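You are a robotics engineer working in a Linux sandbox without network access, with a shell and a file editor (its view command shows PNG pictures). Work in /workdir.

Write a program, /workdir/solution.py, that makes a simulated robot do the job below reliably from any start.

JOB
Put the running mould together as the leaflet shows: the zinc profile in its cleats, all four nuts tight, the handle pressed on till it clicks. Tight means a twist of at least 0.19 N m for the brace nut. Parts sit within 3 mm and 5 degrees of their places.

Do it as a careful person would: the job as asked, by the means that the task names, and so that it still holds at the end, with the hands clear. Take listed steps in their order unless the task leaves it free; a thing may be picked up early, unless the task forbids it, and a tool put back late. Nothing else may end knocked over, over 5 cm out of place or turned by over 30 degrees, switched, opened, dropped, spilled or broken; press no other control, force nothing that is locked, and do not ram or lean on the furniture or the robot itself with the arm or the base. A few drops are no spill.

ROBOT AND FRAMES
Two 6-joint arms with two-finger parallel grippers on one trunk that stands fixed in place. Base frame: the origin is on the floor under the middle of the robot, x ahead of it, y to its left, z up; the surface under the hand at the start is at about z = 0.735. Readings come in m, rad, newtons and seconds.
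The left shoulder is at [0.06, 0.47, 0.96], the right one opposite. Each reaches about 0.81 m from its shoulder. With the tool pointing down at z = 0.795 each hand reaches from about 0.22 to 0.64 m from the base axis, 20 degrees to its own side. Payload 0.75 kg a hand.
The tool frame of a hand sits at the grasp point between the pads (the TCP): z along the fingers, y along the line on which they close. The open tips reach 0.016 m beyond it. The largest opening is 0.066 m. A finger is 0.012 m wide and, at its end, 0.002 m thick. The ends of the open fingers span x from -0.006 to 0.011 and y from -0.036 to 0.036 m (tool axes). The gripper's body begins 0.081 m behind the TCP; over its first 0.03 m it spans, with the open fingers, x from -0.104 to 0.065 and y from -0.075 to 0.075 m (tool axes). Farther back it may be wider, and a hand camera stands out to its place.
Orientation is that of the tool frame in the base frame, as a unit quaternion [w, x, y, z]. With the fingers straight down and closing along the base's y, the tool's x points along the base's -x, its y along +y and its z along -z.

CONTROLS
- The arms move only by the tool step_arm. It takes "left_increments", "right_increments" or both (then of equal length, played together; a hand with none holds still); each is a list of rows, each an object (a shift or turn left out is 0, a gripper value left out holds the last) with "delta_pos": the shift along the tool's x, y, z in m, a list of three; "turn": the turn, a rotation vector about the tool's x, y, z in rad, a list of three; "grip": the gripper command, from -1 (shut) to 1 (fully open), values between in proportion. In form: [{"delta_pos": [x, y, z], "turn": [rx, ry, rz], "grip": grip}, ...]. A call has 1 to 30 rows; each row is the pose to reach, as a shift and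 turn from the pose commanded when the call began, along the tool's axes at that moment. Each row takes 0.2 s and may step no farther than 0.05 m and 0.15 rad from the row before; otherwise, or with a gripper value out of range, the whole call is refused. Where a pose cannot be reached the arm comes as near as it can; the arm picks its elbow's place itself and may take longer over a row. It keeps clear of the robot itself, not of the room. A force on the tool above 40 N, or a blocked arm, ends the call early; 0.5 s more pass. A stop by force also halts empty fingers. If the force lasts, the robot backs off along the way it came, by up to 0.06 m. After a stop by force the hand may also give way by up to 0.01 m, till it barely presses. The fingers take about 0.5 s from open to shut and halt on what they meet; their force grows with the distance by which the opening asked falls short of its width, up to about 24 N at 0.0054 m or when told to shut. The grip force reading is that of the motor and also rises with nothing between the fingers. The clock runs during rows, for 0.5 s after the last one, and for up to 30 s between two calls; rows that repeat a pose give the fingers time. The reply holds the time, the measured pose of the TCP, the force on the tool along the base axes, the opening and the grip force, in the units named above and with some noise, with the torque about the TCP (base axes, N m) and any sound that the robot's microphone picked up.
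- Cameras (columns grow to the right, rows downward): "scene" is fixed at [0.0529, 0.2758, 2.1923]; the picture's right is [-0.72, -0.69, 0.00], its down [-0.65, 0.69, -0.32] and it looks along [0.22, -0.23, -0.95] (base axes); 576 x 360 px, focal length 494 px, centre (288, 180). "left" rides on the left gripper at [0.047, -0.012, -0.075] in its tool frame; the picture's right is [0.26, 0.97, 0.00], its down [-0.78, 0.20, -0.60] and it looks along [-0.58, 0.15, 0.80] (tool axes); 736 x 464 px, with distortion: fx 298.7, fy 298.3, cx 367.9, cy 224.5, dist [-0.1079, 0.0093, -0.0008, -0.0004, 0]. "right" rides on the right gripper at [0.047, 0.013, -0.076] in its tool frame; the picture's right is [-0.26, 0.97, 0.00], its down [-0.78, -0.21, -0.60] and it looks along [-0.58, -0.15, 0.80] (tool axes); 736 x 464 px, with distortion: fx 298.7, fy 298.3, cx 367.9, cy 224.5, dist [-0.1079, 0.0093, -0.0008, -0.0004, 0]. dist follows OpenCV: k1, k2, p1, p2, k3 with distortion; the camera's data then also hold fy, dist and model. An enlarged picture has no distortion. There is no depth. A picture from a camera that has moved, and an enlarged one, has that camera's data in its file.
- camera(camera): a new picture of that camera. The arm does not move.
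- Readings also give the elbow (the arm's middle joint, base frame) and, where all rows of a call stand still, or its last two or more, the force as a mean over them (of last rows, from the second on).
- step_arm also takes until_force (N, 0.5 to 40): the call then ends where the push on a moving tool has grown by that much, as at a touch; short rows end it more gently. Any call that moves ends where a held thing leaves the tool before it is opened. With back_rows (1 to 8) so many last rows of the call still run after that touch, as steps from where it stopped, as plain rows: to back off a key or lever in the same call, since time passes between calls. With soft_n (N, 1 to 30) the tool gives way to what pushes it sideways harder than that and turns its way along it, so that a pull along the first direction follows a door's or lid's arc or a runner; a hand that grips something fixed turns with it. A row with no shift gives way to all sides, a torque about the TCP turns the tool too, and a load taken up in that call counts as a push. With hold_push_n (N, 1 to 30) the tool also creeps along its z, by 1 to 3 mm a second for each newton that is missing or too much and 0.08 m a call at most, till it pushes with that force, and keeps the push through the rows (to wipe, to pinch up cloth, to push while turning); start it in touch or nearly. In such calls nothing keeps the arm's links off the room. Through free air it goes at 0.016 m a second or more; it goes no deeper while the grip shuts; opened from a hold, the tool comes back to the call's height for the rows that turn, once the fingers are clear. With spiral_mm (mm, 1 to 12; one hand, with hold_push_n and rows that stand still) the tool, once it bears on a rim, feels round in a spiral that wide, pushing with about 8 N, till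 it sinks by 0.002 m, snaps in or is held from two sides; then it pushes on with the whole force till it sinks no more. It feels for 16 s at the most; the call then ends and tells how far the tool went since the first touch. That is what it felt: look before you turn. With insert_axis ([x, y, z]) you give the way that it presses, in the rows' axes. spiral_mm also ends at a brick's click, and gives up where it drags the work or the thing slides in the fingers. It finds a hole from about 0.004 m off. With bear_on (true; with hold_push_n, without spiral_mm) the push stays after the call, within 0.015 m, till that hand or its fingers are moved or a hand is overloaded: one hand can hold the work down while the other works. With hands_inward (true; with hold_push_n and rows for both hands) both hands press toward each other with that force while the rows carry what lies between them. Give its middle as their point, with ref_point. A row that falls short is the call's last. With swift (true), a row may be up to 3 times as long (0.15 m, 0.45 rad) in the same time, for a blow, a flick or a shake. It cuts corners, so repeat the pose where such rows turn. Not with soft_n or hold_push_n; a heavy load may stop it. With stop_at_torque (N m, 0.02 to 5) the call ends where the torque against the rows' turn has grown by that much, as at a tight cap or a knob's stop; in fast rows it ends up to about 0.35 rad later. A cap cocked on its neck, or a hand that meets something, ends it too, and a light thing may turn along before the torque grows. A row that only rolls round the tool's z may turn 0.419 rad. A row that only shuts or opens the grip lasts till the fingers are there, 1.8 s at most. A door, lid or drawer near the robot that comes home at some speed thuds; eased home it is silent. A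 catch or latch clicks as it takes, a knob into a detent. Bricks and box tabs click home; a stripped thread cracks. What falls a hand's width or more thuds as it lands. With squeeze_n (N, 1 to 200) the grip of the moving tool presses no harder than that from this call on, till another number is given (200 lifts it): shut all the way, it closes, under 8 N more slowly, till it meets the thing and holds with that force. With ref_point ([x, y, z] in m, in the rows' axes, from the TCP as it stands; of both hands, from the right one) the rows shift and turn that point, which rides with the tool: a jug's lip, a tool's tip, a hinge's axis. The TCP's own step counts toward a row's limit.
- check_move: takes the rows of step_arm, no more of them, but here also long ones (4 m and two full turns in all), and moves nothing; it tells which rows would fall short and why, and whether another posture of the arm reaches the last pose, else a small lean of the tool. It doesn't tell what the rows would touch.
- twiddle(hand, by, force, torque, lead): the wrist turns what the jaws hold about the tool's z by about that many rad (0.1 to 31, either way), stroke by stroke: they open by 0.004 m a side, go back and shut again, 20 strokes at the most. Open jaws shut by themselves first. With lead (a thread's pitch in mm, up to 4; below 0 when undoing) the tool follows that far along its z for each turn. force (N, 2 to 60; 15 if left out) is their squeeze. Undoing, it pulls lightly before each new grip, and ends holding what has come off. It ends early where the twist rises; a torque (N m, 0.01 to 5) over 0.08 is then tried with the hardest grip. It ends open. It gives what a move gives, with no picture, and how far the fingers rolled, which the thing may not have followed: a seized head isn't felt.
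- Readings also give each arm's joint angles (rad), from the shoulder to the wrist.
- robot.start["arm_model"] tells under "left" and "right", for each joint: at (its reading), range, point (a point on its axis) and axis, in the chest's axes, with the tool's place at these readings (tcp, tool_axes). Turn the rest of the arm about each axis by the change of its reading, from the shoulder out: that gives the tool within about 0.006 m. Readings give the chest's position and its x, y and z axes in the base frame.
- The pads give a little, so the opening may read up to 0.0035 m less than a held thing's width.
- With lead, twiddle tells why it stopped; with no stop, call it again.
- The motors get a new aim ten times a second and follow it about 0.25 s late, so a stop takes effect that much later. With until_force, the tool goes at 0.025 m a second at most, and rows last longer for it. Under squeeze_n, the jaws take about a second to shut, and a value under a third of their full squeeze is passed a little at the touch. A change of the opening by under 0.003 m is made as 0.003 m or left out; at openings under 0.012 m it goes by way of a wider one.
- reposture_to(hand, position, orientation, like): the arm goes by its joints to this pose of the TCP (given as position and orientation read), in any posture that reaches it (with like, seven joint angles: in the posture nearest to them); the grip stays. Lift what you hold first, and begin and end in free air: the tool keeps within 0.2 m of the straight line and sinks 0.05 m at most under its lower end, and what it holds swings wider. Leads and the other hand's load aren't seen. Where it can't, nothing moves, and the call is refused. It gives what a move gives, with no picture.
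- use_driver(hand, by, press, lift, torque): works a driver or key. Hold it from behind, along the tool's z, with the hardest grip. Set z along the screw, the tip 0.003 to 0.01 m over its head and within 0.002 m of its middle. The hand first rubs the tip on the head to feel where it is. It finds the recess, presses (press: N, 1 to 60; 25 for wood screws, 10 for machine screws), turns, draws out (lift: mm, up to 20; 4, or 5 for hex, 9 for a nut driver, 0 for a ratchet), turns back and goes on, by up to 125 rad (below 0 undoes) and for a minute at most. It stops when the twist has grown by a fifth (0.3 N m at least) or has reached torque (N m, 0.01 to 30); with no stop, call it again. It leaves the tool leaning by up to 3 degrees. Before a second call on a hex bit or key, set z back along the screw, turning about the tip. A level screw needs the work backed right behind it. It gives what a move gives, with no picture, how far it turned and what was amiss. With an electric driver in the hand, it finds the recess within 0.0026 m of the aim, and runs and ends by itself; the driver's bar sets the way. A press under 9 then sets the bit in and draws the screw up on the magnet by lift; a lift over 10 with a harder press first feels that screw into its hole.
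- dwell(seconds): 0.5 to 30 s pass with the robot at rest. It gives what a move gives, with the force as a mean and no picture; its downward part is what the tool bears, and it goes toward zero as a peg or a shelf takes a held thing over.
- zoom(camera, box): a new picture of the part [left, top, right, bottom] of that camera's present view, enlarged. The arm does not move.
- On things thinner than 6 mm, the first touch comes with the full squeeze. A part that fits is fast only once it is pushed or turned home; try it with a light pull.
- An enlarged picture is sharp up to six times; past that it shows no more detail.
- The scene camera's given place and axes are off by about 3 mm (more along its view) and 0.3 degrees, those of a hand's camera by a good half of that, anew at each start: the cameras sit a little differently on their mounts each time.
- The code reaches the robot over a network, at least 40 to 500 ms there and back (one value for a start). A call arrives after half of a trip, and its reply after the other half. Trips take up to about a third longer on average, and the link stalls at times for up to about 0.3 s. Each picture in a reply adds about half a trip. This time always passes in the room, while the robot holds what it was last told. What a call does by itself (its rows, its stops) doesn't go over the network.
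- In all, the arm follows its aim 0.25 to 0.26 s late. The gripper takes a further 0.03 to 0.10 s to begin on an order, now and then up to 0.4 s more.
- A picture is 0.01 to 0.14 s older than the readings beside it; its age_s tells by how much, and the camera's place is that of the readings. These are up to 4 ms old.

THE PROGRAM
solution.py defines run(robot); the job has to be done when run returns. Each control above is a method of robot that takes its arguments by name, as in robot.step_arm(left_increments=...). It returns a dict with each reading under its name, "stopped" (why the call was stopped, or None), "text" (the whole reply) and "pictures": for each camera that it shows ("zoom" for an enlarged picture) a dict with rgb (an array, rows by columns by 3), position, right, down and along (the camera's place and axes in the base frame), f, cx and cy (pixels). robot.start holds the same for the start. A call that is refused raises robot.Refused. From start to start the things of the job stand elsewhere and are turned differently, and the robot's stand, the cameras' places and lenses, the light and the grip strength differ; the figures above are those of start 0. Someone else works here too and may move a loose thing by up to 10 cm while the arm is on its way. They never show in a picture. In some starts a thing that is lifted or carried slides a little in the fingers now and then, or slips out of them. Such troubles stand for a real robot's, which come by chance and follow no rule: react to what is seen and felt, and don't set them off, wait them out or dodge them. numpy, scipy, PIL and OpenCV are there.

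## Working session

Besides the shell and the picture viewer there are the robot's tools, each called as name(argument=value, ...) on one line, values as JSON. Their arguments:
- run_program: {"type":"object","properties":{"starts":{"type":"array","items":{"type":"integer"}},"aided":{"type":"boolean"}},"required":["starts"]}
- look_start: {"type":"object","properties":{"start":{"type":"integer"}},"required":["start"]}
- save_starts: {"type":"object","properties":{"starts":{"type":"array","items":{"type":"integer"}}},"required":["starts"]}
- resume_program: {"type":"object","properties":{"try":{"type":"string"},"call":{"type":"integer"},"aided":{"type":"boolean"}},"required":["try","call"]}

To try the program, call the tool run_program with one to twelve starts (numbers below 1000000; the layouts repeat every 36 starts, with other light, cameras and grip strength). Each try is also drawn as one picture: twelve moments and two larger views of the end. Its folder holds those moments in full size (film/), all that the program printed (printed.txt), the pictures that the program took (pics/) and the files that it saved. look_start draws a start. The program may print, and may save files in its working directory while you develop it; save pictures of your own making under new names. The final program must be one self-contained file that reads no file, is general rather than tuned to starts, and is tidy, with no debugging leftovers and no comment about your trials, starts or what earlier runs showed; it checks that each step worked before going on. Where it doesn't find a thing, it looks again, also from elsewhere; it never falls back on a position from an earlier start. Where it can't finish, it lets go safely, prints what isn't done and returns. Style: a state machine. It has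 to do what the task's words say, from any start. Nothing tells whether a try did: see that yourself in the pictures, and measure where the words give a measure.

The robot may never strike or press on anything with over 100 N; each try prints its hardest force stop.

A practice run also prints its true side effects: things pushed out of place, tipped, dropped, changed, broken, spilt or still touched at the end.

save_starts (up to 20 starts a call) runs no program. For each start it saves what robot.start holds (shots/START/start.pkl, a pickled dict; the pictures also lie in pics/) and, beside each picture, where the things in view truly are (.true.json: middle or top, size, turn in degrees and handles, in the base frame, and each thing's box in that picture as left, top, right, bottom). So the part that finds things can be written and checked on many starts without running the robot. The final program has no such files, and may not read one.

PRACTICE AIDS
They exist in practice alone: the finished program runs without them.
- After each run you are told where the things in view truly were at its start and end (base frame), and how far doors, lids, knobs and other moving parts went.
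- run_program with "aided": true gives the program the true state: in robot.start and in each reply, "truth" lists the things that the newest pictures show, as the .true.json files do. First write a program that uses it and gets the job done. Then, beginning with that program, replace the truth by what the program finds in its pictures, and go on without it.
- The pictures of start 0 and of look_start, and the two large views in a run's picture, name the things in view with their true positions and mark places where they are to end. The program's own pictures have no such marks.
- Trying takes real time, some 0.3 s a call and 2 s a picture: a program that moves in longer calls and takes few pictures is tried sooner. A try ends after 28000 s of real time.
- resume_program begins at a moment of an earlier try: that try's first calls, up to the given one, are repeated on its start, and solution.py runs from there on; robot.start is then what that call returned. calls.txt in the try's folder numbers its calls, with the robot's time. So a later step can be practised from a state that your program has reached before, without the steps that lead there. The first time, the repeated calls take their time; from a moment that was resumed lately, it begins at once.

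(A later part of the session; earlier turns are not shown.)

```bash
cd /workdir && sed -n 1,290p src/h_plans.py
```

```text
# ---------------------------------------------------------------- the leaflet

class Step:
    """A step of the leaflet, in mm: the part's keys go down onto anchors, which lie on other parts.

    The part first meets its seat 'lead' above it, is safely in 'bite' lower, and is let go 'stop' above it.
    It comes down 'bias' to the side, along the seat's x, where a wall is to guide it in.
    """

    def __init__(self, name, part, keys, anchors, lead, bite=4, stop=0, bias=0):
        self.name, self.part, self.keys = name, part, np.array(keys) * MM
        self.bases, self.anchors = [base for base, *_ in anchors], np.array([point for _, *point in anchors]) * MM
        self.lead, self.bite, self.stop, self.bias = np.array([lead, bite, stop, bias]) * MM
        self.turns = np.arange(0, 360, 15 if len(keys) == 1 else 180 if 'brace' in part else 360) * DEG

    def seats(self, scene, mould=None):
        """The poses that the part may end in, as things stand or for one or many other poses of the mould."""
        frames = [scene.named(base).world if mould is None else mould for base in self.bases]
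        anchors = np.array([carry(frame, point) for frame, point in zip(frames, self.anchors)])
        turn = bearing_of(anchors[-1] - anchors[0]) - bearing_of(self.keys[-1] - self.keys[0])
        turns = spin(Z, np.add.outer(turn, self.turns))
        return shift(anchors.mean(0))[..., None, :, :] @ turns @ shift(-self.keys.mean(0))


ZINC_KEYS = [(0, 60, 0), (0, -60, 0)]
ZINC_BACK = Step('the zinc profile in its stand', 'zinc', ZINC_KEYS,
                 [('board', 4.4, -235.7, 0), ('board', 4.4, -355.7, 0)], 18, stop=4)


def leaflet_steps():
    studs = {'far': ('slipper', 100, 0), 'near': ('slipper', -100, 0),
             'middle': ('stock', 0, -100), 'end': ('stock', 0, -158)}
    middle = [(0, 0, 0)]
    steps = [Step('the stock in the slipper\'s groove', 'stock', [(0, 26, 13), (0, -26, 13)],
                  [('slipper', 0, 26, 13), ('slipper', 0, -26, 13)], 10),
             Step('the zinc profile in its cleats', 'zinc', ZINC_KEYS,
                  [('stock', -10.6, -40, 4), ('stock', -10.6, -160, 4)], 80, bite=7, stop=18, bias=-1.2)]
    steps += [Step('a pillar on the %s stud' % name, 'pillar', middle, [studs[name] + (23.6,)], 82)
              for name in ('far', 'near')]
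    steps += [Step('the %s on its studs' % name, name, [(half, 0, 0), (-half, 0, 0)],
                   [studs[end] + (84.3,) for end in ends], 21.3)
              for name, half, ends in (('long brace', 93.5, ('near', 'end')), ('short brace', 70.7, ('far', 'middle')))]
    steps += [Step('a tight nut on the %s stud' % name, 'nut', middle, [place + (94.3,)], 11.3, bite=3, stop=6.3)
              for name, place in studs.items()]
    return steps + [Step('the handle pressed on its peg', 'handle', middle, [('stock', 0, 5.5, 85.2)], 10.8, 3, stop=3.5)]


# ---------------------------------------------------------------- grasps and plans

# For each kind of part: its width between the pads, and the points that they may close on, the best first.
HOLDS = {'slipper': (50, [(55, 0, 12), (-55, 0, 12), (70, 0, 12), (-70, 0, 12)]),
         'stock': (18, [(0, -64, 70), (0, -76, 72), (0, -88, 74)]),
         'zinc': (2, [(0, -17, 73), (0, 17, 73), (0, -25, 73), (0, 25, 73)]),
         'brace': (22.4, [(x, 0, 7) for x in (0, 15, -15, 35, -35, 55, -55)]),
         'pillar': (22, [(0, 0, 46), (0, 0, 15), (0, 0, 30.5)]),
         'nut': (25.5, [(0, 0, 10.5)]),
         'handle': (30.7, [(0, 0, 30)])}
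DRAG_HOLDS = {'stock': (18, [(0, 26, 72)]), 'slipper': (50, [(-113, 0, 13)])}
HINGES = {'stock': (6, [(0, -100, 97), (0, -158, 97)]), 'zinc': (26, [(0, 52, 92), (0, 52, 97)])}  # for standing them up again
STEADY_HOLDS = [('stock', (18, [(0, 28, 66)])), ('stock', (25.7, [(-3.85, -166.5, 55)])),
                ('slipper', DRAG_HOLDS['slipper'])]
TWISTING_HAND = lathe([(0, 120), (400, 120)], 'black', sides=16, backdrop=True)
PRESS_POINTS = {'stock': (0, -20, 84), 'zinc': (0, 20, 79), 'brace': (0, 0, 10), 'pillar': (7, 0, 61),
                'handle': (0, 0, 41)}
RIGHTS_ITSELF = {'nut': 20 * DEG, 'pillar': 6 * DEG, 'handle': 9 * DEG}
LYING = {'nut': 90 * DEG, 'pillar': 90 * DEG, 'handle': 81 * DEG}
# Where the pads may take a part: well in, near the tips, at a corner for low parts, and at their very end for flat ones.
PADS = np.array([(2.5, 0, 9), (2.5, 0, 12.5), (6, 0, 13), (2.5, 0, 18.5)]) * MM
LEEWAY = 8 * MM
MOULD = np.array([(x, y, z) for z in (0, 111) for x, y in
                  ((-125, -25), (-125, 25), (-17, 42), (17, 42), (125, 25), (125, -25), (17, -182), (-17, -182))]) * MM
# The costs of passing a part from hand to hand, of twisting with no hand to steady the mould, and of the impossible.
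RELAY, UNSTEADY, HOPELESS = 3.5, 15, 50
Plan = namedtuple('Plan', 'cost arm part grasp width goal index purpose')
FASTEN = Plan(0, None, None, None, 0, None, 0, 'fasten')


def span(part, hold=None):
    return (hold or HOLDS[part.kind])[0] * MM


def grasps(part, steepest=np.pi, hold=None):
    """Poses of the tool in the part's frame that close level, and the cost of each."""
    points, up = np.array((hold or HOLDS[part.kind])[1]) * MM, part.world[2, :3]
    hinged = hold in HINGES.values()
    if not part.round:
        bearings = np.array([90, -90] if part.kind in ('stock', 'zinc') and not hinged else [0, 180]) * DEG
    elif abs(up[2]) > np.cos(10 * DEG):
        bearings = np.arange(0, 360, 15) * DEG
    else:
        bearings = bearing_of(up) + np.array([0, 180]) * DEG
    pitches = np.arange(-180, 180, 7.5) * DEG
    pads = range(4 if hinged else 3 if part.kind in ('nut', 'brace') and len(bearings) == 2 else 2)
    point, pad, bearing, pitch = combinations(range(len(points)), pads, bearings, pitches[np.abs(pitches) <= steepest])
    G = shift(points[point.astype(int)]) @ attitude(bearing, pitch) @ shift(-PADS[pad.astype(int)])
    downward = G[:, :3, 2] @ up < -0.2
    return G[downward], (0.1 * point + 0.15 * pad ** 3)[downward]


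def swing(part, point, tool):
    """Poses of a toppled part as it swings up about its foot, those of the tool at its point, and which are firm.

    The part turns between the pads at first. The zinc profile is soon held firmly, lifted, and turned with the tool.
    """
    foot, up = carry(part.world, point * (1, 1, 0)), part.world[:3, 2]
    turns = spin(unit(np.cross(up, Z)), np.linspace(0, angle_between(up, Z), 10))
    poses = shift(foot) @ turns @ shift(-foot) @ part.world
    tools = shift(carry(poses, point) - carry(part.world, point)) @ tool
    firm = (poses[:, 2, 2] > 0.45) & (part.kind == 'zinc')
    if firm.any():
        grasp = inv(poses[firm][0]) @ tools[firm][0]
        poses[firm] = shift(np.outer(np.minimum(np.arange(firm.sum()), 2) * 0.015, Z)) @ poses[firm]
        tools[firm] = poses[firm] @ grasp
    return poses, tools, firm


def distinct(G, cost, features, most):
    """The cheapest grasp for each set of features, the cheapest first."""
    order = np.argsort(cost)
    order = order[np.sort(np.unique(features[order].round(3), axis=0, return_index=True)[1])[:most]]
    return G[order], cost[order]


def envelope(places):
    """A body that holds the finished mould at all these places."""
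    return [Solid(carry(np.array(places), MOULD).reshape(-1, 3) / MM, 'wood', True)], pose()


def cheapest(plans):
    return min(filter(None, plans), key=lambda plan: plan.cost, default=None)


class Planner:
    """Chooses where the mould stands, what is moved next, by which arm and in which grasp."""

    def __init__(self, rig, scene, space, eyes):
        self.rig, self.scene, self.space, self.eyes = rig, scene, space, eyes
        self.board, self.slipper, self.stock = (scene.named(name) for name in ('board', 'slipper', 'stock'))
        self.barred, self.holding = [], {}

    def loose(self):
        return [part for part in self.scene.parts if part.known and part.kind in HOLDS and not part.step]

    def battens(self):
        return self.board.solids[2:], self.board.world

    def on_board(self, points, overhang):
        return np.all(np.abs(carry(inv(self.board.world), points)[..., :2]) < BOARD_HALF + overhang, (-1, -2))

    # ------------------------------------------------------------ one move

    @staticmethod
    def strain(arm, T, rise):
        """The cost of working at these poses of the tool and up to rise above them; infinite beyond reach."""
        low = arm.joints_for(T)
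        high = arm.joints_for(shift(rise * Z) @ T, low)
        margin, slant = np.minimum(arm.margin(low), arm.margin(high)), angle_between(T[..., :3, 2], -Z)
        cost = 2 * np.maximum(0.2 - margin, 0) + 2.5 * np.maximum(1.25 - high[..., 2], 0) ** 2 + slant + slant ** 2
        return np.where(margin > (-0.03 if arm.load else 0.03), cost, np.inf)

    def ease(self, arm, points, tilts=(0, 15, 30, 42)):
        """The strain of reaching out to these points with each of the tilts."""
        T = shift(points) @ attitude(bearing_of(points - arm.shoulder), np.array(tilts)[:, None] * DEG)
        return self.strain(arm, T, 0.025)

    def squeeze(self, arm, T, width, obstacles):
        """The cost of the room that the hand has at these poses of the tool; infinite if there is too little."""
        room = self.space.room(arm, arm.joints_for(T), width, obstacles, far=0.012)
        return np.where(room > (-1.5 if arm.load else 1.2) * MM, 120 * np.maximum(5 * MM - room, 0), np.inf)

    def picks(self, arm, part, obstacles, hold=None):
        """The grasps by which the arm holds the part or can pick it up, and their costs."""
        if part.held or arm.load:
            count = int(arm.load is part)
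            return inv(part.local)[None][:count], np.zeros(count)
        G, cost = grasps(part, hold=hold)
        cost = cost + self.strain(arm, part.world @ G, 0.035) + part.fumbled * self.scene.random.uniform(size=len(G))
        some = np.argsort(cost)[:min(np.isfinite(cost).sum(), 400)]
        G, cost = G[some], cost[some]
        cost += self.squeeze(arm, part.world @ G, min(span(part, hold) + 2 * LEEWAY, OPEN), obstacles)
        return G[np.isfinite(cost)], cost[np.isfinite(cost)]

    def pickable(self, part, obstacles, slant=np.pi):
        """Whether a hand can pick the part up in a grasp that is within this slant of the part's own vertical."""
        arms = sorted(self.rig.arms, key=lambda arm: norm(part.centre - arm.shoulder))
        return any(np.any(-self.picks(arm, part, obstacles)[0][:, 2, 2] >= np.cos(slant)) for arm in arms)

    def inward(self, points):
        """The level directions from these points to the nearer shoulder."""
        shoulders = np.where(points[..., 1:2] > 0, self.rig.left.shoulder, self.rig.right.shoulder)
        return unit((shoulders - points) * (1, 1, 0))

    def landing(self, arm, part, G, cost, goals, rise, purpose, obstacles):
        """The best of the goals for the part, together with the best of the grasps, or None."""
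        T = goals @ G[:, None]
        cost = cost + self.strain(arm, T, rise)
        order = np.argsort(cost, axis=None)[:min(np.isfinite(cost).sum(), 1500)]
        best, width = None, arm.width if part.held and part.kind in HINGES else span(part)
        for first in range(0, len(order), 30):
            rows, columns = np.unravel_index(order[first:first + 30], cost.shape)
            if best and cost[rows[0], columns[0]] > best.cost - 0.05:
                break
            total = cost[rows, columns] + self.squeeze(arm, T[rows, columns], width + 10 * MM, obstacles)
            k = total.argmin()
            if total[k] < (best.cost if best else np.inf):
                best = Plan(total[k], arm, part, G[rows[k]], span(part), goals[columns[k]], columns[k], purpose)
        return best

    def carriage(self, part, goals, rise, purpose, ghosts=()):
        """The best plan that takes the part to one of the goals in one go, or None. Ghosts are obstacles to come."""
        sliding, plans = purpose == 'slide', []
        along = [self.slipper] + self.slipper.riders if sliding else [part]
        for arm in self.rig.arms:
            G, cost = self.picks(arm, part, self.space.obstacles() + list(ghosts), DRAG_HOLDS[part.kind] if sliding else None)
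            if len(G):
                plans.append(self.landing(arm, part, G, cost[:, None], goals, rise, purpose, self.space.obstacles(along)))
        return cheapest(plans)

    def fitting(self, part, step, mould=None, ghosts=()):
        """The best plan that takes the part straight to its seat."""
        goals = shift(step.stop * Z) @ step.seats(self.scene, mould)
        return self.carriage(part, goals, step.lead - step.stop + 0.01, 'fit', ghosts)

    def raising(self, part):
        """The best plan that takes a toppled part by its top and swings it upright, or None."""
        (width, points), plans = HINGES[part.kind], []
        for arm in self.rig.arms:
            G, cost = self.picks(arm, part, self.space.obstacles(), HINGES[part.kind])
            for k in np.argsort(cost)[:40]:
                point = min(np.array(points) * MM, key=lambda point: norm(point - G[k, :3, 3]))
                T = swing(part, point, part.world @ G[k])[1]
                extra = self.strain(arm, T, 0.02) + self.squeeze(arm, T, width * MM, self.space.obstacles([part]))
                extra[-1] += 3 * angle_between(T[-1, :3, 2], -Z) ** 2 * (part.kind == 'zinc')
                plans.append(Plan(cost[k] + extra[:-1].max() + extra[-1], arm, part, G[k], width * MM, point, 0, 'raise'))
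        return cheapest(plan for plan in plans if np.isfinite(plan.cost))

    def upright(self, point, width, obstacles, steadied=False):
        """The best arm and pose for a tool that points straight down at the point, and a hold for the other hand."""
        T = shift(point) @ attitude(np.arange(0, 360, 15) * DEG, 0)
        choices = []
        for arm in self.rig.arms:
            cost = self.strain(arm, T, 0.012)
            some = np.isfinite(cost)
            cost[some] += self.squeeze(arm, T[some], width, obstacles)
            cost += 0.02 * np.abs(np.nan_to_num(arm.joints_for(T)[:, 5]))
            q = arm.joints_for(T[cost.argmin()])
            hold = self.steadying(self.rig.other(arm), point, q) if steadied and some.any() else None
            choices.append((cost.min() + (0.2 * hold.cost if hold else UNSTEADY), arm, T[cost.argmin()], hold))
        cost, *best = min(choices, key=lambda choice: choice[0])
        if np.isinf(cost):
            raise Failed('no hand reaches there from above')
        return best

    def steadying(self, arm, point, other_q):
        """The arm's best plan for holding the mould while the other hand twists above the point, or None."""
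        obstacles, plans = self.space.obstacles() + [([TWISTING_HAND], shift(point))], []
        for name, hold in STEADY_HOLDS:
            part = self.scene.named(name)
            G, cost = self.picks(arm, part, obstacles, hold)
            if len(G):
                T = part.world @ G
                q = arm.joints_for(T)
                cost += 5 * (hand_room(T, span(part, hold), self.space.obstacles([part])) < 2 * MM)
                cost += 50 * np.maximum(arm.sign * (T[:, 1, 3] - point[1]), 0)
                for rise in (0, 0.06):
                    cost[self.space.apart(arm, np.array([self.space.raised(arm, one, rise) for one in q]), other_q) < 0.03] = np.inf
                if np.isfinite(cost).any():
                    plans.append(Plan(cost.min(), arm, part, G[cost.argmin()], span(part, hold), None, 0, 'hold'))
        return cheapest(plans)

    # ------------------------------------------------------------ where the mould stands

    def steady_effort(self, arm, step, places):
        """The least strain of holding the mould at each of these places while the other hand tightens the step's nut."""
        if step not in self.holding:
            bodies = [(self.scene.named(other.part).solids, other.seats(self.scene, pose())[0]) for other in leaflet_steps()[:-1]]
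            bodies += [self.slipper.solids, pose()], ([TWISTING_HAND], step.seats(self.scene, pose())[0])
            sets = [(grasps(self.scene.named(name), 76 * DEG, hold)[0], hold[0] * MM) for name, hold in STEADY_HOLDS]
            self.holding[step] = np.concatenate([G[hand_room(G, min(width + 2 * LEEWAY, OPEN), bodies) > 3.5 * MM]
                                                 for G, width in sets])
        T = places @ self.holding[step][:, None]
        return np.where(gaps(carry(T, CAMERA_CASE.corners), [TRUNK]) > 7 * MM, self.strain(arm, T, 0.05), np.inf).min(0)

    def effort(self, step, places):
        """The least strain of doing the step with the mould at each of these places."""
        part, seats = self.scene.named(step.part), step.seats(self.scene, places)
        efforts = [np.full(len(places), HOPELESS if part.known or part.round else 0)]
        for arm in self.rig.arms:
```

```bash
cd /workdir && sed -n 291,540p src/h_plans.py
```

```text
            if part.round:
                cost = self.ease(arm, seats[:, 0, :3, 3] + (part.corners[:, 2].max() + step.stop) * Z, [0])[0]
                if part.kind == 'nut':
                    cost += np.minimum(0.2 * self.steady_effort(self.rig.other(arm), step, places), UNSTEADY)
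                efforts.append(cost)
                continue
            G, cost = self.picks(arm, part, self.space.obstacles([other for other in self.loose() if other.round]))
            if part.kind == 'brace':
                relayed = grasps(part, 31 * DEG)[0]
                G, cost = np.concatenate([G, relayed]), np.r_[cost, np.full(len(relayed), RELAY)]
            if len(G):
                G, cost = distinct(G, cost, G[:, :3, :3].reshape(-1, 9), 40)
                efforts.append((cost + self.strain(arm, seats[:, :, None] @ G, step.lead + 0.01)).min((1, 2)))
        tried = [norm(places[:, :3, 3] - place) < 0.03 for other, place in self.barred if other is step]
        return np.min(efforts, 0) + 10 * sum(tried)

    def stations(self, steps, immovable):
        """Where the mould is to stand for each of the steps, so that all are in easy reach with few moves.

        The bare slipper can be lifted to any place; once the stock is in, the mould is only slid along the board.
        """
        bare, here = not self.stock.step, carry(inv(self.board.world), self.slipper.place)
        x, y = combinations(np.r_[here[0], np.arange(-0.083, 0.04, 0.02) if bare else []],
                            np.r_[here[1], np.arange(-0.2, 0.225, 0.015)])
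        places = pose((self.board if bare else self.slipper).world[:3, :3], carry(self.board.world, np.c_[x, y, 0 * x]))
        places[0] = self.slipper.world
        loose = [part for part in self.loose() if part is not self.slipper and not part.held]
        fixed = [self.battens()] + [part.body for part in loose if not part.round or part in immovable]

        def room(points):
            return gaps(carry(inv(places), points), [envelope([pose()])])

        free = room(np.concatenate([carry(T, skin(solids, 25)) for solids, T in fixed])) > (9 if bare else 4) * MM
        free &= self.on_board(carry(places, MOULD), 0.03 if bare else 0.06)
        free &= gaps(carry(places, MOULD), [TRUNK]) > (0.02 if bare else 0.01)
        crowding = np.where(free, sum(0.5 * (room(part.centre[None]) < 0.025) for part in loose if part.round), np.inf)

        def moves(part, hold):
            G = grasps(part, 46 * DEG, hold)[0]
            G = G[G[:, 1, 2] < 0.2][::2]
            strains = np.concatenate([self.strain(arm, places @ G[:, None], 0.035) for arm in self.rig.arms])
            return crowding + 0.5 * np.min([np.add.outer(strain, strain) for strain in strains], 0)

        stretch = np.sum(~free[1:] & (x[:, None] == x[1:]) & (y[:, None] > y[1:]) & (y[1:] != y[0]), 1)
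        possible = (x[:, None] == x) & (stretch[:, None] == stretch) & (np.abs(y[:, None] - y) > 0.012)
        slides = np.where(possible, 2 + moves(self.stock, DRAG_HOLDS['stock']), np.inf)
        np.fill_diagonal(slides, 0)
        slides = np.array([(row[:, None] + slides).min(0) for row in slides])
        value, choices = np.zeros(len(places)), []
        for step in reversed(steps):
            transit = slides
            if step.part == 'stock':
                transit = 0.5 + 2 * self.slipper.ferried + moves(self.slipper, (50, HOLDS['slipper'][1][:2]))
                np.fill_diagonal(transit, crowding)
            total = transit + value + self.effort(step, places)
            value, choices = total.min(1), [total.argmin(1)] + choices
        return [places[k] for k in itertools.accumulate(choices, lambda k, choice: choice[k], initial=0)][1:]

    # ------------------------------------------------------------ setting parts down on the way

    def ferry(self, part, uses, keep_off):
        """A plan that stands the part on a free spot from which it can be fitted, or at least picked up again.

        The uses are the steps that it may serve for, each with the pose that the mould will then have.
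        """
        ghosts = [envelope([mould for _, mould in uses])]
        bodies = [self.battens(), *keep_off] + self.space.obstacles([part, self.board])
        spots = combinations(np.arange(-0.16, 0.17, 0.02), np.arange(-0.43, 0.44, 0.02), [0]).T
        spots = carry(self.board.world, spots)
        spots = spots[gaps(spots[:, None] + 5 * MM * Z, bodies) > 0.035]
        if part.world[2, 2] > 0.98 and not part.held:
            spots = spots[norm(spots - part.place) > 0.04]
        reach = {arm: self.ease(arm, spots + 0.02 * Z) for arm in self.rig.arms}
        seats = np.array([step.seats(self.scene, mould)[0, :3, 3] + (step.lead + 0.02) * Z for step, mould in uses])
        onward = np.min([(reach[arm][:, :, None] + self.ease(arm, seats)[:, None]).min(0) for arm in self.rig.arms], 0)
        onward = np.minimum(onward, 6).mean(1) + 2 * (1 - gaps(spots[:, None], ghosts + keep_off[1:], far=0.12) / 0.12)
        picks = {arm: self.picks(arm, part, self.space.obstacles()) for arm in self.rig.arms}
        start, fallback = (part.parent, part.local), None
        for _ in range(6):
            plan = cheapest(self.staging(arm, part, *picks[arm], spots, onward, reach[arm].min(0), bodies, uses[0])
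                            for arm in self.rig.arms)
            if plan is None:
                break
            part.parent, part.local = None, self.eyes.settled(part, plan.goal)
            direct = any(self.fitting(part, step, mould, ghosts) for step, mould in uses)
            if not direct and not fallback and self.pickable(part, self.space.obstacles() + ghosts, 50 * DEG):
                fallback = plan
            part.parent, part.local = start
            if direct:
                return plan
            onward[norm((spots - carry(plan.goal, part.middle))[:, :2]) < 0.05] = np.inf
        return fallback

    def handover(self, part, poses, step, mould):
        """The least strain of taking a long part from each of these poses to its seat; it depends on its heading."""
        G, cost = grasps(part, 46 * DEG)
        cost[hand_room(poses[0] @ G, span(part), [self.board.body]) < 1.7 * MM] = np.inf
        G, cost = distinct(G, cost, G[:, :3, :3].reshape(-1, 9), 40)
        seats = step.seats(self.scene, mould)[:, None] @ G
        return np.min([cost + self.strain(arm, poses[:, None] @ G, 0.035) + self.strain(arm, seats, step.lead).min(0)
                       for arm in self.rig.arms], (0, 2))

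    def staging(self, arm, part, G, cost, spots, onward, reach, bodies, use):
        """The arm's best plan for setting the part down on one of the spots.

        A round part is to stand upright or, failing that, to lie with its top towards the robot.
        """
        some = np.argsort(onward + reach)[:np.isfinite(onward + reach).sum()]
        if not len(G) or not len(some):
            return None
        count = 10 if part.round else 60
        some = np.r_[some[:count], some[count::len(some) // 12 + 1]]
        G, cost = distinct(G, cost, np.c_[G[:, 2], np.abs(G[:, 2, 0])], 40)
        up, tilts = part.world[2, :3], [0]
        if part.round and up[2] < np.cos(10 * DEG):
            tilts = np.r_[np.array([0, 0.5, 1]) * RIGHTS_ITSELF[part.kind], LYING[part.kind]]
        spot, turn, tilt = combinations(some, np.arange(0, 360, 20) * DEG, tilts)
        spot = spot.astype(int)
        goals = shift(spots[spot]) @ spin(Z, turn) @ spin(unit(np.cross(up, Z) + 1e-9 * X), tilt) @ shift(-part.middle)
        goals = self.eyes.rested(part, goals)
        points = carry(goals, skin(part.solids, 20))
        clear = (gaps(points, bodies) > 0.015) & self.on_board(points, 0 if part.round else 0.02)
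        awkward = np.where(tilt < 1, 1.5 * tilt, RELAY + angle_between(goals[:, :3, 2], self.inward(spots[spot])))
        if not part.round and clear.any():
            awkward[clear] = np.minimum(self.handover(part, goals[clear], *use), 8)
        cost = cost[:, None] + (onward[spot] + awkward)[clear]
        return self.landing(arm, part, G, cost, goals[clear], 0.025, 'ferry', self.space.obstacles([part]))

    # ------------------------------------------------------------ what comes next

    def next_move(self, steps, seated):
        """The plan for getting on with the first of these steps, whose part may be on its seat already, or None."""
        for part in self.loose():
            if part.kind == 'pillar' and part.world[:3, 2] @ self.inward(part.centre) < -0.2 and abs(part.world[2, 2]) < 0.2:
                part.local = part.local @ shift(2 * part.middle) @ spin(X, np.pi)  # either end may be its top
        part = self.scene.named(steps[0].part)
        if part.kind in HINGES and part.world[2, 2] < np.cos(25 * DEG):
            return self.unblock([part], self.raising, [(step, self.slipper.world) for step in steps])
        immovable = []
        for _ in range(5):
            if sum(step is steps[0] for step, _ in self.barred) > 4:
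                break
            uses = list(zip(steps, self.stations(steps, immovable)))
            station, stuck = uses[0][1], len(immovable)
            moved = np.any(station != self.slipper.world)
            plan = self.make_room(uses, immovable) if moved or not self.stock.step else None
            if not plan and len(immovable) > stuck:
                continue
            plan = plan or (self.move_mould(uses) if moved else FASTEN if seated else self.advance(uses))
            if plan:
                return plan
            self.barred.append((steps[0], station[:3, 3]))
        return None

    def onward(self, part, steps):
        """A plan for a part that is in the hand already: to its seat if it can go there, or else out of the hand."""
        barred = any(step is steps[0] and norm(place - self.slipper.place) < 0.01 for step, place in self.barred)
        plan = self.fitting(part, steps[0]) if part.name == steps[0].part and not (barred or part.askew) else None
        return plan or self.put_away(part, steps)

    def put_away(self, part, steps):
        if part.kind == 'zinc':
            plan = self.fitting(part, ZINC_BACK)
            return plan and plan._replace(purpose='back')
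        if part is self.slipper:
            x, y = combinations(np.arange(-0.05, 0.02, 0.02), np.arange(-0.1, 0.16, 0.02))
            return self.lift_slipper(self.board.world @ shift(np.c_[x, y, 0 * x]))
        return self.shelve(part, [(step, self.slipper.world) for step in steps])

    def sweep(self, uses):
        return envelope([mould for _, mould in uses] + ([self.slipper.world] if self.stock.step else []))

    def shelve(self, part, uses, apart_from=()):
        """A plan that sets the part down where the mould will leave it alone."""
        own = [use for use in uses if use[0].part == part.name]
        if part.ferried >= 4 and not part.held:
            return None
        due = own[0] is uses[0]
        sweep = self.sweep(uses[:1] if due and not part.round else uses)
        return self.ferry(part, own[:1] if due else own, [sweep, *apart_from])

    def make_room(self, uses, immovable):
        """A plan for a small part that lies in the mould's way, or that the mould would put out of reach."""
        for part in self.loose():
            if part.round and part not in immovable:
                ghost = envelope([mould for step, mould in uses if step.part == part.name])
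                in_the_way = gaps(carry(part.world, part.corners)[None], [self.sweep(uses)])[0] < 8 * MM
                near = gaps(part.centre[None, None], [ghost], far=0.2)[0] < 0.15
                if in_the_way or (near and not self.pickable(part, self.space.obstacles() + [ghost])):
                    plan = self.shelve(part, uses)
                    if plan:
                        return plan
                    if in_the_way:
                        immovable.append(part)
        return None

    def unblock(self, parts, attempt, uses):
        """The plan that the attempt gives for one of the parts, or one that takes away a small part that hinders it."""
        plan = cheapest(attempt(part) for part in parts)
        for part, other in itertools.product(parts, self.loose()):
            if not plan and other.round and other not in parts and norm(other.centre - part.centre) < part.radius + 0.19:
                other.known = False
                hinders = attempt(part)
                other.known = True
                plan = hinders and self.shelve(other, uses, [part.body])
        return plan

    def lift_slipper(self, goals):
        clear = gaps(carry(goals, skin(self.slipper.solids, 15)), self.space.obstacles([self.board, self.slipper])) > 6 * MM
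        return self.carriage(self.slipper, goals[clear], 0.025, 'ferry')

    def move_mould(self, uses):
        """A plan that takes the mould to its next station or, if no hand can do that in one go, part of the way."""
        station, bare = uses[0][1], not self.stock.step
        way = station[:3, 3] - self.slipper.place

        def attempt(part, short=np.zeros(3)):
            if bare:
                return self.lift_slipper(shift([-short]) @ station)
            return self.carriage(part, shift([way - short]) @ part.world, 0.025, 'slide')

        part = self.slipper if bare else self.stock
        plan = self.unblock([part], attempt, uses)
        for short in sorted(way * combinations((0, 0.3, 0.6) if bare else [0], (0, 0.25, 0.5, 0.7), [0]).T, key=norm)[1:]:
            if not plan and norm(way - short) > 0.04 and not (bare and self.slipper.ferried > 2):
                plan = attempt(part, short)
        return plan or (bare and self.drag_slipper(way @ part.world[:3, 0]))

    def drag_slipper(self, length):
        """A plan that drags the bare slipper lengthwise by its end, for where no hand can lift it."""
        slipper = self.slipper
        way = slipper.world @ shift(np.outer(np.linspace(0, length, 6), X))
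        room = gaps(carry(way, skin(slipper.solids, 15)), self.space.obstacles([self.board, slipper]))
        return abs(length) > 0.015 and room[1:].min() > 4 * MM and self.carriage(slipper, way[-1:], 0.025, 'slide')

    def advance(self, uses):
        """A plan that fits the next part; or brings it nearer; or takes away what is in the way of either."""
        step = uses[0][0]
        seats = carry(step.seats(self.scene)[0], step.keys)
        for part in self.loose():
            if part.round and norm(part.centre - seats).min() < part.radius + 0.012:
                return self.shelve(part, uses)
        parts = [part for part in self.loose() if part.name == step.part]

        def attempt(part):
            return self.fitting(part, step) or (part.kind not in ('stock', 'zinc') and self.shelve(part, uses))

        return cheapest(self.fitting(part, step) for part in parts) or self.unblock(parts, attempt, uses)
```

```bash
cd /workdir && cat src/i_hands.py
```

```text
# ---------------------------------------------------------------- picking and placing

SLIP = sigmas((1, 0.1, 1), (0.15, 1.5, 0.15))  # what a part may do between the pads
PITCH = 1 * MM
TIPS = np.array([2.75, 0, 16]) * MM


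class Hands:
    """Picks parts up and puts them down, watching them all the way."""

    def __init__(self, rig, scene, space, eyes):
        self.rig, self.scene, self.space, self.eyes = rig, scene, space, eyes
        self.board, self.slipper = scene.named('board'), scene.named('slipper')

    def hover(self, arm, T, rise, width=None, roll=None):
        q = arm.joints_for(T)
        if arm.margin(q) < -0.1:
            raise Failed('out of the %s hand\'s reach' % arm.side)
        self.space.travel(arm, self.space.raised(arm, q if roll is None else np.r_[q[:5], roll], rise), width)
        arm.sync()

    def above(self, arm, T, height):
        """Takes the tool to a height above pose T, or as high as it reaches."""
        goals = shift(np.outer(np.linspace(height, 0, 10), Z)) @ T
        arm.glide(goals[np.argmax(arm.margin(arm.joints_for(goals, arm.q)) > -0.05)])

    def check_lying(self, arm, part):
        """Gives a picture that shows a part below the hand. It is lost if there is none."""
        part.loosen(FLAT)
        for point in (None, part.centre):
            look = self.eyes.look(arm, point, part.radius + 0.015)
            if self.eyes.sees(look, part, FLAT):
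                return look[0]
        part.lose()
        raise Failed('the %s is not where it was' % part.name)

    def check_mould(self, arms):
        """Looks at the mould with one hand after the other. It is lost if it fails to show where it is in view."""
        verdicts = []
        for arm in filter(None, arms):
            verdicts.append(self.eyes.sees(self.eyes.look(arm), self.slipper, FLAT))
            if verdicts[-1]:
                return
        if False in verdicts:
            self.slipper.lose()
            raise Failed('the slipper is not where it was')

    def check_held(self, arm, look, shaken=1.0):
        """Whether the look shows the held part, wherever it has slipped to."""
        return self.eyes.sees(look, arm.load, max(shaken, 1) * SLIP, PADS[0])

    def close_on(self, plan, root, squeeze=UNLIMITED):
        """Shuts the fingers on a part in the planned grasp. The root is the part itself, or what it stands on."""
        arm, part, grasp = plan.arm, plan.part, plan.grasp
        self.hover(arm, part.world @ grasp, 0.06, min(plan.width + 2 * LEEWAY + 4 * MM, OPEN))
        expected = part.world
        self.check_lying(arm, root)
        self.above(arm, part.world @ grasp, 0.027)
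        picture = self.check_lying(arm, root)
        if part.kind == 'nut' and self.eyes.turns_over(part, [picture], 0.4):
            raise Failed('the nut lies the other way up')
        strayed = offset(expected, part.world)
        if norm(strayed[:3]) > 6 * MM or norm(strayed[3:]) > 10 * DEG:
            raise Failed('the %s has moved' % part.name)
        arm.glide(shift(3 * MM * Z) @ part.world @ grasp)
        arm.settle(part.world @ grasp, PADS[0], 0.8 * MM, 5)
        if plan.purpose == 'raise' and carry(inv(grasp), plan.goal)[2] > TIPS[2]:
            above = (carry(arm.tool, TIPS) - carry(part.world, plan.goal))[2]
            arm.glide(shift(-(above + 3.5 * MM) * Z) @ arm.tool)
        arm.grip(0, squeeze)
        if not max(plan.width - 4.5 * MM, 0.5 * MM) < arm.width < plan.width + 2 * MM:
            root.loosen(4 * FLAT)
            part.fumbled += 1
            if part.round or plan.purpose == 'raise':
                part.lose()
            raise Failed('the fingers did not get hold of the %s' % part.name)

    def pick(self, plan):
        arm, part = plan.arm, plan.part
        self.close_on(plan, part)
        self.take(arm, part)
        arm.rise(0.045)
        part.loosen(2 * SLIP, PADS[0])
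        self.check_held(arm, self.eyes.look(arm))

    def stand_up(self, plan):
        """Swings a toppled part upright. The stock is set on its feet; the zinc profile stays in the hand."""
        arm, part, point = plan.arm, plan.part, plan.goal
        self.close_on(plan, part, LIGHT)
        arm.load_width = arm.width
        for T, tool, firm in zip(*swing(part, point, arm.tool)):
            arm.glide(tool)
            part.move_to(arm.hand, arm.tool @ inv(tool) @ T, sigmas(3, 2))
            if firm and arm.squeeze == LIGHT:
                arm.grip(0)
        if part.kind == 'zinc':
            return part.loosen(sigmas(0, (0, 8, 0)), carry(part.local, point))
        part.lose()
        arm.glide(shift(-12 * MM * Z) @ arm.tool, until_force=10)
        self.let_go(arm)

    @staticmethod
    def take(arm, part):
        """Ties the part to the hand, whose pads have centred and squared it."""
        local, normal = inv(arm.tool) @ part.world, Z if part.round else X if part.kind in ('stock', 'zinc') else Y
        across = local[:3, :3] @ normal
        squared = unit(across * (X + Z if part.round else Y))
        local = shift(PADS[0]) @ pose(rotation(np.cross(across, squared))) @ shift(-PADS[0]) @ local
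        nearest = carry(inv(local), PADS[0]) * (Z if part.round else 1 - normal)
        part.attach(arm.hand, shift(-carry(local, nearest)[1] * Y) @ local, sigmas((0.5, 0.6, 0.5), 0.4))
        part.loosen(SLIP, PADS[0])
        arm.load_width = arm.width

    @staticmethod
    def let_go(arm, rise=0.06):
        arm.grip(min(arm.width + 13 * MM, OPEN))
        arm.rise(rise)

    def set_down(self, plan):
        arm, part = plan.arm, plan.part

        def tool_for(height):
            return shift(height * Z) @ self.eyes.rested(part, plan.goal) @ inv(part.local)

        self.hover(arm, tool_for(0), 0.06)
        part.loosen(2 * SLIP, PADS[0])
        self.check_held(arm, self.eyes.look(arm))
        self.above(arm, tool_for(0), 0.02)
        arm.glide(tool_for(6 * MM))
        part.loosen(SLIP, PADS[0])
        self.check_held(arm, self.eyes.look(arm))
        arm.settle(tool_for(3 * MM), PADS[0], 1.5 * MM, 3)
        arm.glide(tool_for(-1.5 * MM))
        part.move_to(self.board, self.eyes.settled(part, part.world), sigmas((2.5, 2.5, 0.2), (0.2, 0.2, 1.5)))
        part.ferried += 1
        self.let_go(arm, 0.045)
        self.check_lying(arm, part)

    def slide(self, plan):
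        """Slides the mould along the board by one of its parts."""
        arm, part, slipper = plan.arm, plan.part, self.slipper
        goal = plan.goal[:3, 3]
        self.close_on(plan, slipper)
        hold, attitude_ = inv(arm.tool) @ slipper.world, arm.tool[:3, :3]
        for attempt in range(20):
            rest = (goal - part.place) * (1, 1, 0)
            if norm(rest) < (4 + 0.3 * attempt) * MM:
                return self.let_go(arm)
            leg = unit(rest) * min(norm(rest) + 2 * MM, 0.03)
            arm.glide(pose(attitude_, (part.world @ plan.grasp)[:3, 3] + leg), until_force=20)
            slipper.move_to(self.board, self.eyes.settled(slipper, arm.tool @ hold), 2.5 * FLAT)
            if not self.eyes.sees(self.eyes.look(arm), slipper, FLAT) or not arm.synced:
                break
            hold = inv(arm.tool) @ slipper.world
        raise Failed('the mould does not slide to its place')

    def press(self, arm, T, forces):
        """Presses with the shut fingertips, with one force after the other till something clicks.

        T is the pose of the tool, as a function, at which they just touch.
        """
        self.above(arm, T(), 0.012)
        self.eyes.look(arm)
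        arm.glide(shift(4 * MM * Z) @ T())
        arm.settle(shift(2.5 * MM * Z) @ T(), TIPS, 0.8 * MM, 5)
        clicks = self.rig.clicks
        for force in forces:
            if self.rig.clicks == clicks:
                arm.send([arm.aim] * 15, hold_push_n=force)
        arm.lose_aim()
        arm.rise(0.07)


class Fitting:
    """Brings a held part onto its seat in small steps, while the other hand's camera watches from the side."""

    def __init__(self, hands, plan, step):
        self.hands, self.eyes, self.step = hands, hands.eyes, step
        self.arm, self.part, self.index, self.spotter = plan.arm, plan.part, plan.index, None
        self.base, self.clicks = hands.scene.named(step.bases[0]), hands.rig.clicks
        self.turned = self.doubts = 0

    @property
    def clicked(self):
        return self.hands.rig.clicks > self.clicks

    @property
    def home(self):
        return self.step.seats(self.hands.scene)[self.index]

    @property
    def mouth(self):
        return carry(self.home, self.step.keys.mean(0)) + self.step.lead * Z

    @property
    def point(self):
        return carry(self.part.local, self.step.keys.mean(0))

    def misses(self):
        """Where the part's keys are, from where they are to end."""
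        return carry(self.part.world, self.step.keys) - carry(self.home, self.step.keys)

    def height(self):
        return self.misses()[:, 2].max()

    def tool_for(self, height, aside=(0, 0)):
        return self.home @ shift((*aside, height)) @ inv(self.part.local)

    def shake_mould(self, shaken):
        self.hands.slipper.loosen(shaken * 0.5 * FLAT)
        for part in self.hands.slipper.riders:
            if part.kind != 'nut':
                part.loosen(min(shaken, 1) * sigmas(0.15, 0.2 if part.kind == 'stock' else 0.1))

    def watch(self, shaken=1.0):
        """Looks anew at the part and its seat, both of which may have given way."""
        part, radius = self.part, norm(self.step.keys - self.step.keys.mean(0)).max() + 0.03
        part.loosen(shaken * SLIP, PADS[0])
        self.shake_mould(shaken)
        looks = [self.eyes.look(self.spotter, self.mouth, radius)] if self.spotter else []
        looks.append(self.eyes.look(self.arm))
        self.hands.check_held(self.arm, looks[-1])
        self.doubts = 0 if any((shares.get(part) or 0) > SURE for _, shares in looks) else self.doubts + 1
        if self.doubts > 2:
            part.askew = part.round
            raise Failed('the %s is not in the fingers as it should be' % part.name)

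    def approach(self):
        """Brings the part over its seat, and makes sure that the mould is where it is thought to be."""
        self.hands.hover(self.arm, self.tool_for(self.step.lead), 0.03)
        self.shake_mould(2)
        self.part.loosen(2 * SLIP, PADS[0])
        working = [self.arm.joints_for(self.tool_for(height), self.arm.q) for height in (0, self.step.lead)]
        self.spotter = self.eyes.watch_from_side(self.arm, self.mouth, np.nan_to_num(working))
        self.hands.check_mould([self.spotter, self.arm])
        self.watch()

    def line_up(self):
        lead, bias = self.step.lead, np.array([self.step.bias, 0])
        self.arm.glide(self.tool_for(lead + 8 * MM, bias))
        self.watch(0.3)
        for _ in range(3):
            self.arm.settle(self.tool_for(lead + 3.5 * MM, bias), self.point, 0.5 * MM, 6)
            self.watch(0.1)
            if norm(self.misses()[:, :2] - self.home[:2, :2] @ bias).max() < 0.8 * MM:
                break

    def enter(self):
        """Steps down until the keys are in. Where they rest on a rim, it feels around, and towards a guiding wall."""
        arm, lead, bias, stuck = self.arm, self.step.lead, np.array([self.step.bias, 0]), 0
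        for _ in range(24):
            before = self.height()
            aside = bias if before > lead - 1.2 * MM else -bias * (0.8 + 0.3 * stuck)
            aside = aside + 0.45 * MM * np.sqrt(max(stuck - 1, 0)) * spin(Z, 2.4 * stuck)[:2, 0]
            arm.edge(self.tool_for(self.misses()[:, 2].mean() - 2.2 * MM, aside), self.point, before > lead + 3 * MM)
            self.watch(0.5)
            if self.height() < lead - self.step.bite:
                return True
            stuck += before - self.height() < 0.6 * MM and before < lead + 1.5 * MM and arm.force[2] > TOUCH
            if stuck > 6 or np.ptp(self.misses()[:, 2]) > 5 * MM or arm.force[2] > OVERLOAD:
                break
        return False

    def lower(self):
        for _ in range(8):
            if self.height() < self.step.stop + 1.8 * MM:
                return True
            self.arm.glide(self.tool_for(max(self.height() - 0.025, self.step.stop - 1.5 * MM)))
            self.watch()
        return False

    def insert(self):
        for _ in range(4):
            self.line_up()
            if self.enter():
                self.lower()
                return
        raise Failed('the %s does not go in' % self.part.name)

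    def seat(self, spread):
        """Takes the part to be on its seat; a nut as far above it as it has not been turned down yet."""
        height = max(self.step.stop - PITCH * self.turned / (2 * np.pi), 0.3 * MM) if self.part.kind == 'nut' else 0
        self.part.move_to(self.base, shift(height * Z) @ self.home, spread)

    def release(self):
        self.seat(sigmas(0.5, 0.5))
        self.hands.let_go(self.arm)

    def shows_seated(self, arms):
        """Whether enlarged pictures from all these hands, and of a round part two at least, show the part on its seat."""
        part, step, pictures = self.part, self.step, []
        for arm in filter(None, arms):
            part.known = False
            self.eyes.look(arm)
            pictures.append(self.eyes.look(arm, carry(self.home, part.middle), part.radius + 0.02)[0].pin(self.base))
            self.seat(sigmas(0.5, 0.5))
        best = (SURE, None)
        for height in np.unique([0, step.stop, step.lead - step.bite]):
            part.move_to(self.base, shift(height * Z) @ self.home, sigmas((0.7, 0.7, 3), 1))
            shares = [share for picture in pictures if (share := self.hands.scene.fit(picture, part)) is not None]
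            if len(shares) > part.round and norm(self.misses()[:, :2]).max() < 3 * MM:
                best = max(best, (min(shares), part.world), key=lambda entry: entry[0])
            if best[0] > 0.8:
                break
        if best[1] is not None:
            part.move_to(self.base, best[1], sigmas(0.3, 0.3))
        return best[1] is not None

    def rest(self):
        """Looks for the part on its seat, if need be from new sides. Gives how high above it the part is, or None."""
        self.shake_mould(2)
        self.hands.check_mould([self.spotter, self.arm])
        sides = (self.eyes.views(self.mouth, 0.22, angles) for angles in (((45, 30), (55, -30)), ((30, 70), (30, -70))))
        if not self.shows_seated([self.spotter, self.arm]) and not any(self.shows_seated(arms) for arms in sides):
            self.part.lose()
            return None
        if self.part.kind == 'nut':
            self.seat(sigmas(0.2, 0.1))
        return self.height()


class Tightening:
    """Runs a nut down its stud with strokes of the last joint, and feels when it is tight."""

    STROKE, MOST_STROKES = 2.6, 16
    GRIP = np.array([0.7, 0, 9]) * MM
    FREE_RUN, LEAST_RUN, LONGEST_RUN = 35.5, 30, 70  # rad that a nut is turned fast, and that it may take to come down
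    DRAG, FIRM, ENOUGH, TIGHT = 0.04, 0.09, 0.215, 0.27  # N m: the joint's own friction, and twists beyond that

    def __init__(self, fitting, arm):
        self.fitting, self.hands, self.eyes = fitting, fitting.hands, fitting.eyes
        self.nut, self.arm, self.spotter, self.steadied = fitting.part, arm, None, False
        self.twists, self.firm_for, self.escapes, self.strokes = [], 0, 0, 0

    def grip_pose(self):
        """The pose of the upright tool on the nut, rolled as it is now."""
        T = self.arm.tool
        T = nudged(T, np.r_[0, 0, 0, np.cross(T[:3, 2], -Z)])
        return shift(carry(self.nut.world, HOLDS['nut'][1][0] * np.array(MM)) - carry(T, self.GRIP)) @ T

    def roll(self, angle, **options):
        """Turns the last joint to an angle, counted the way that tightens."""
        arm = self.arm
        angles = np.linspace(arm.aim[5], arm.sign * angle, int(abs(arm.sign * angle - arm.aim[5]) / 0.4) + 2)[1:]
        for part in np.array_split(angles, len(angles) // 8 + 1):
            aims = [np.r_[arm.aim[:5], q] for q in [*part, part[-1], part[-1]]]
            if arm.send(aims, **options)['stopped']:
                break

    def turn(self, by, **options):
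        """Turns the nut on, to the end of the stroke at most. Gives whether the fingers can go on with it."""
        arm, before = self.arm, self.arm.q[5]
        self.roll(min(arm.sign * arm.aim[5] + by, self.STROKE), **options)
        self.fitting.turned += arm.sign * (arm.q[5] - before)
        escaped = arm.width < span(self.nut) - 5 * MM
        self.escapes += escaped
        return arm.synced and not escaped and arm.sign * arm.aim[5] < self.STROKE - 0.03

    def start(self, T, hold):
        """Brings the hand over the nut. The other hand holds the mould, or else watches it."""
        arm, hands = self.arm, self.hands
        hands.hover(arm, T, 0.035, 0.04, -arm.sign * self.STROKE)
        if hold:
            hands.close_on(hold, hands.slipper)
        rolled = [np.r_[arm.joints_for(T)[:5], angle] for angle in np.linspace(-2.6, 2.6, 7)]
        self.spotter = hold.arm if hold else self.eyes.watch_from_side(arm, self.nut.centre, rolled)
        self.steadied = bool(hold)

    def observe(self):
        """Looks anew at the nut and at the mould, which may have turned with it."""
        self.fitting.shake_mould(2)
        self.fitting.seat(sigmas((0.25, 0.25, 0.1), 0.05))
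        pivot = carry(inv(self.hands.board.world), self.nut.place)
        self.hands.slipper.loosen(sigmas(0, (0, 0, 1 if self.steadied else 3)), pivot)
        if self.spotter:
            self.eyes.look(self.spotter, *([self.nut.centre, 0.05] if self.steadied else []))
        self.hands.check_mould([self.arm, self.spotter])

    def is_tight(self):
        """Whether three readings in a row have shown twist to spare, or just enough where the pads keep slipping."""
        twists = np.array([self.DRAG] * 3 + self.twists)
        twists -= np.median(twists[twists < self.DRAG + 0.07])
        peak = np.median([twists[2:], twists[1:-1], twists[:-2]], 0).max()
        return peak > (self.ENOUGH if self.firm_for > 0.8 or self.escapes > 1 else self.TIGHT)

    def snug(self):
        """Turns on in small steps until the nut is tight or the stroke ends."""
        going = True
        while going and not self.is_tight():
            if self.firm_for > 2.4 or self.escapes > 3:
                raise Failed('the nut does not get tight')
            firm = bool(self.twists) and self.twists[-1] > self.DRAG + self.FIRM
            going = self.turn(0.08 if firm else 0.2)
            self.firm_for += 0.08 * firm
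            self.twists.append(self.arm.moment[2])
            if firm and going and not self.steadied:
                self.observe()

    def stroke(self):
        """One stroke. Gives True once the nut is tight."""
        arm = self.arm
        self.strokes += 1
        if self.strokes > self.MOST_STROKES:
            raise Failed('the nut does not run down')
        self.observe()
        if arm.tool[2, 3] - self.grip_pose()[2, 3] > 6 * MM:
            self.hands.above(arm, self.grip_pose(), 0.015)
            arm.glide(shift(3 * MM * Z) @ self.grip_pose())
        arm.settle(self.grip_pose(), self.GRIP, 0.6 * MM, 6)
        arm.grip(0)
        if abs(arm.width - span(self.nut)) > 4 * MM:
            raise Failed('the fingers did not get hold of the nut')
        free = 0 if self.twists else self.FREE_RUN - self.fitting.turned
        if free <= 0 or self.turn(free, stop_at_torque=0.17):
            self.snug()
        if self.is_tight():
            return True
        arm.grip(0.04)
        if not arm.synced:
            self.twists.append(self.DRAG)
            arm.rise(0.03)
            arm.sync()
        self.roll(-self.STROKE)
        return False
```

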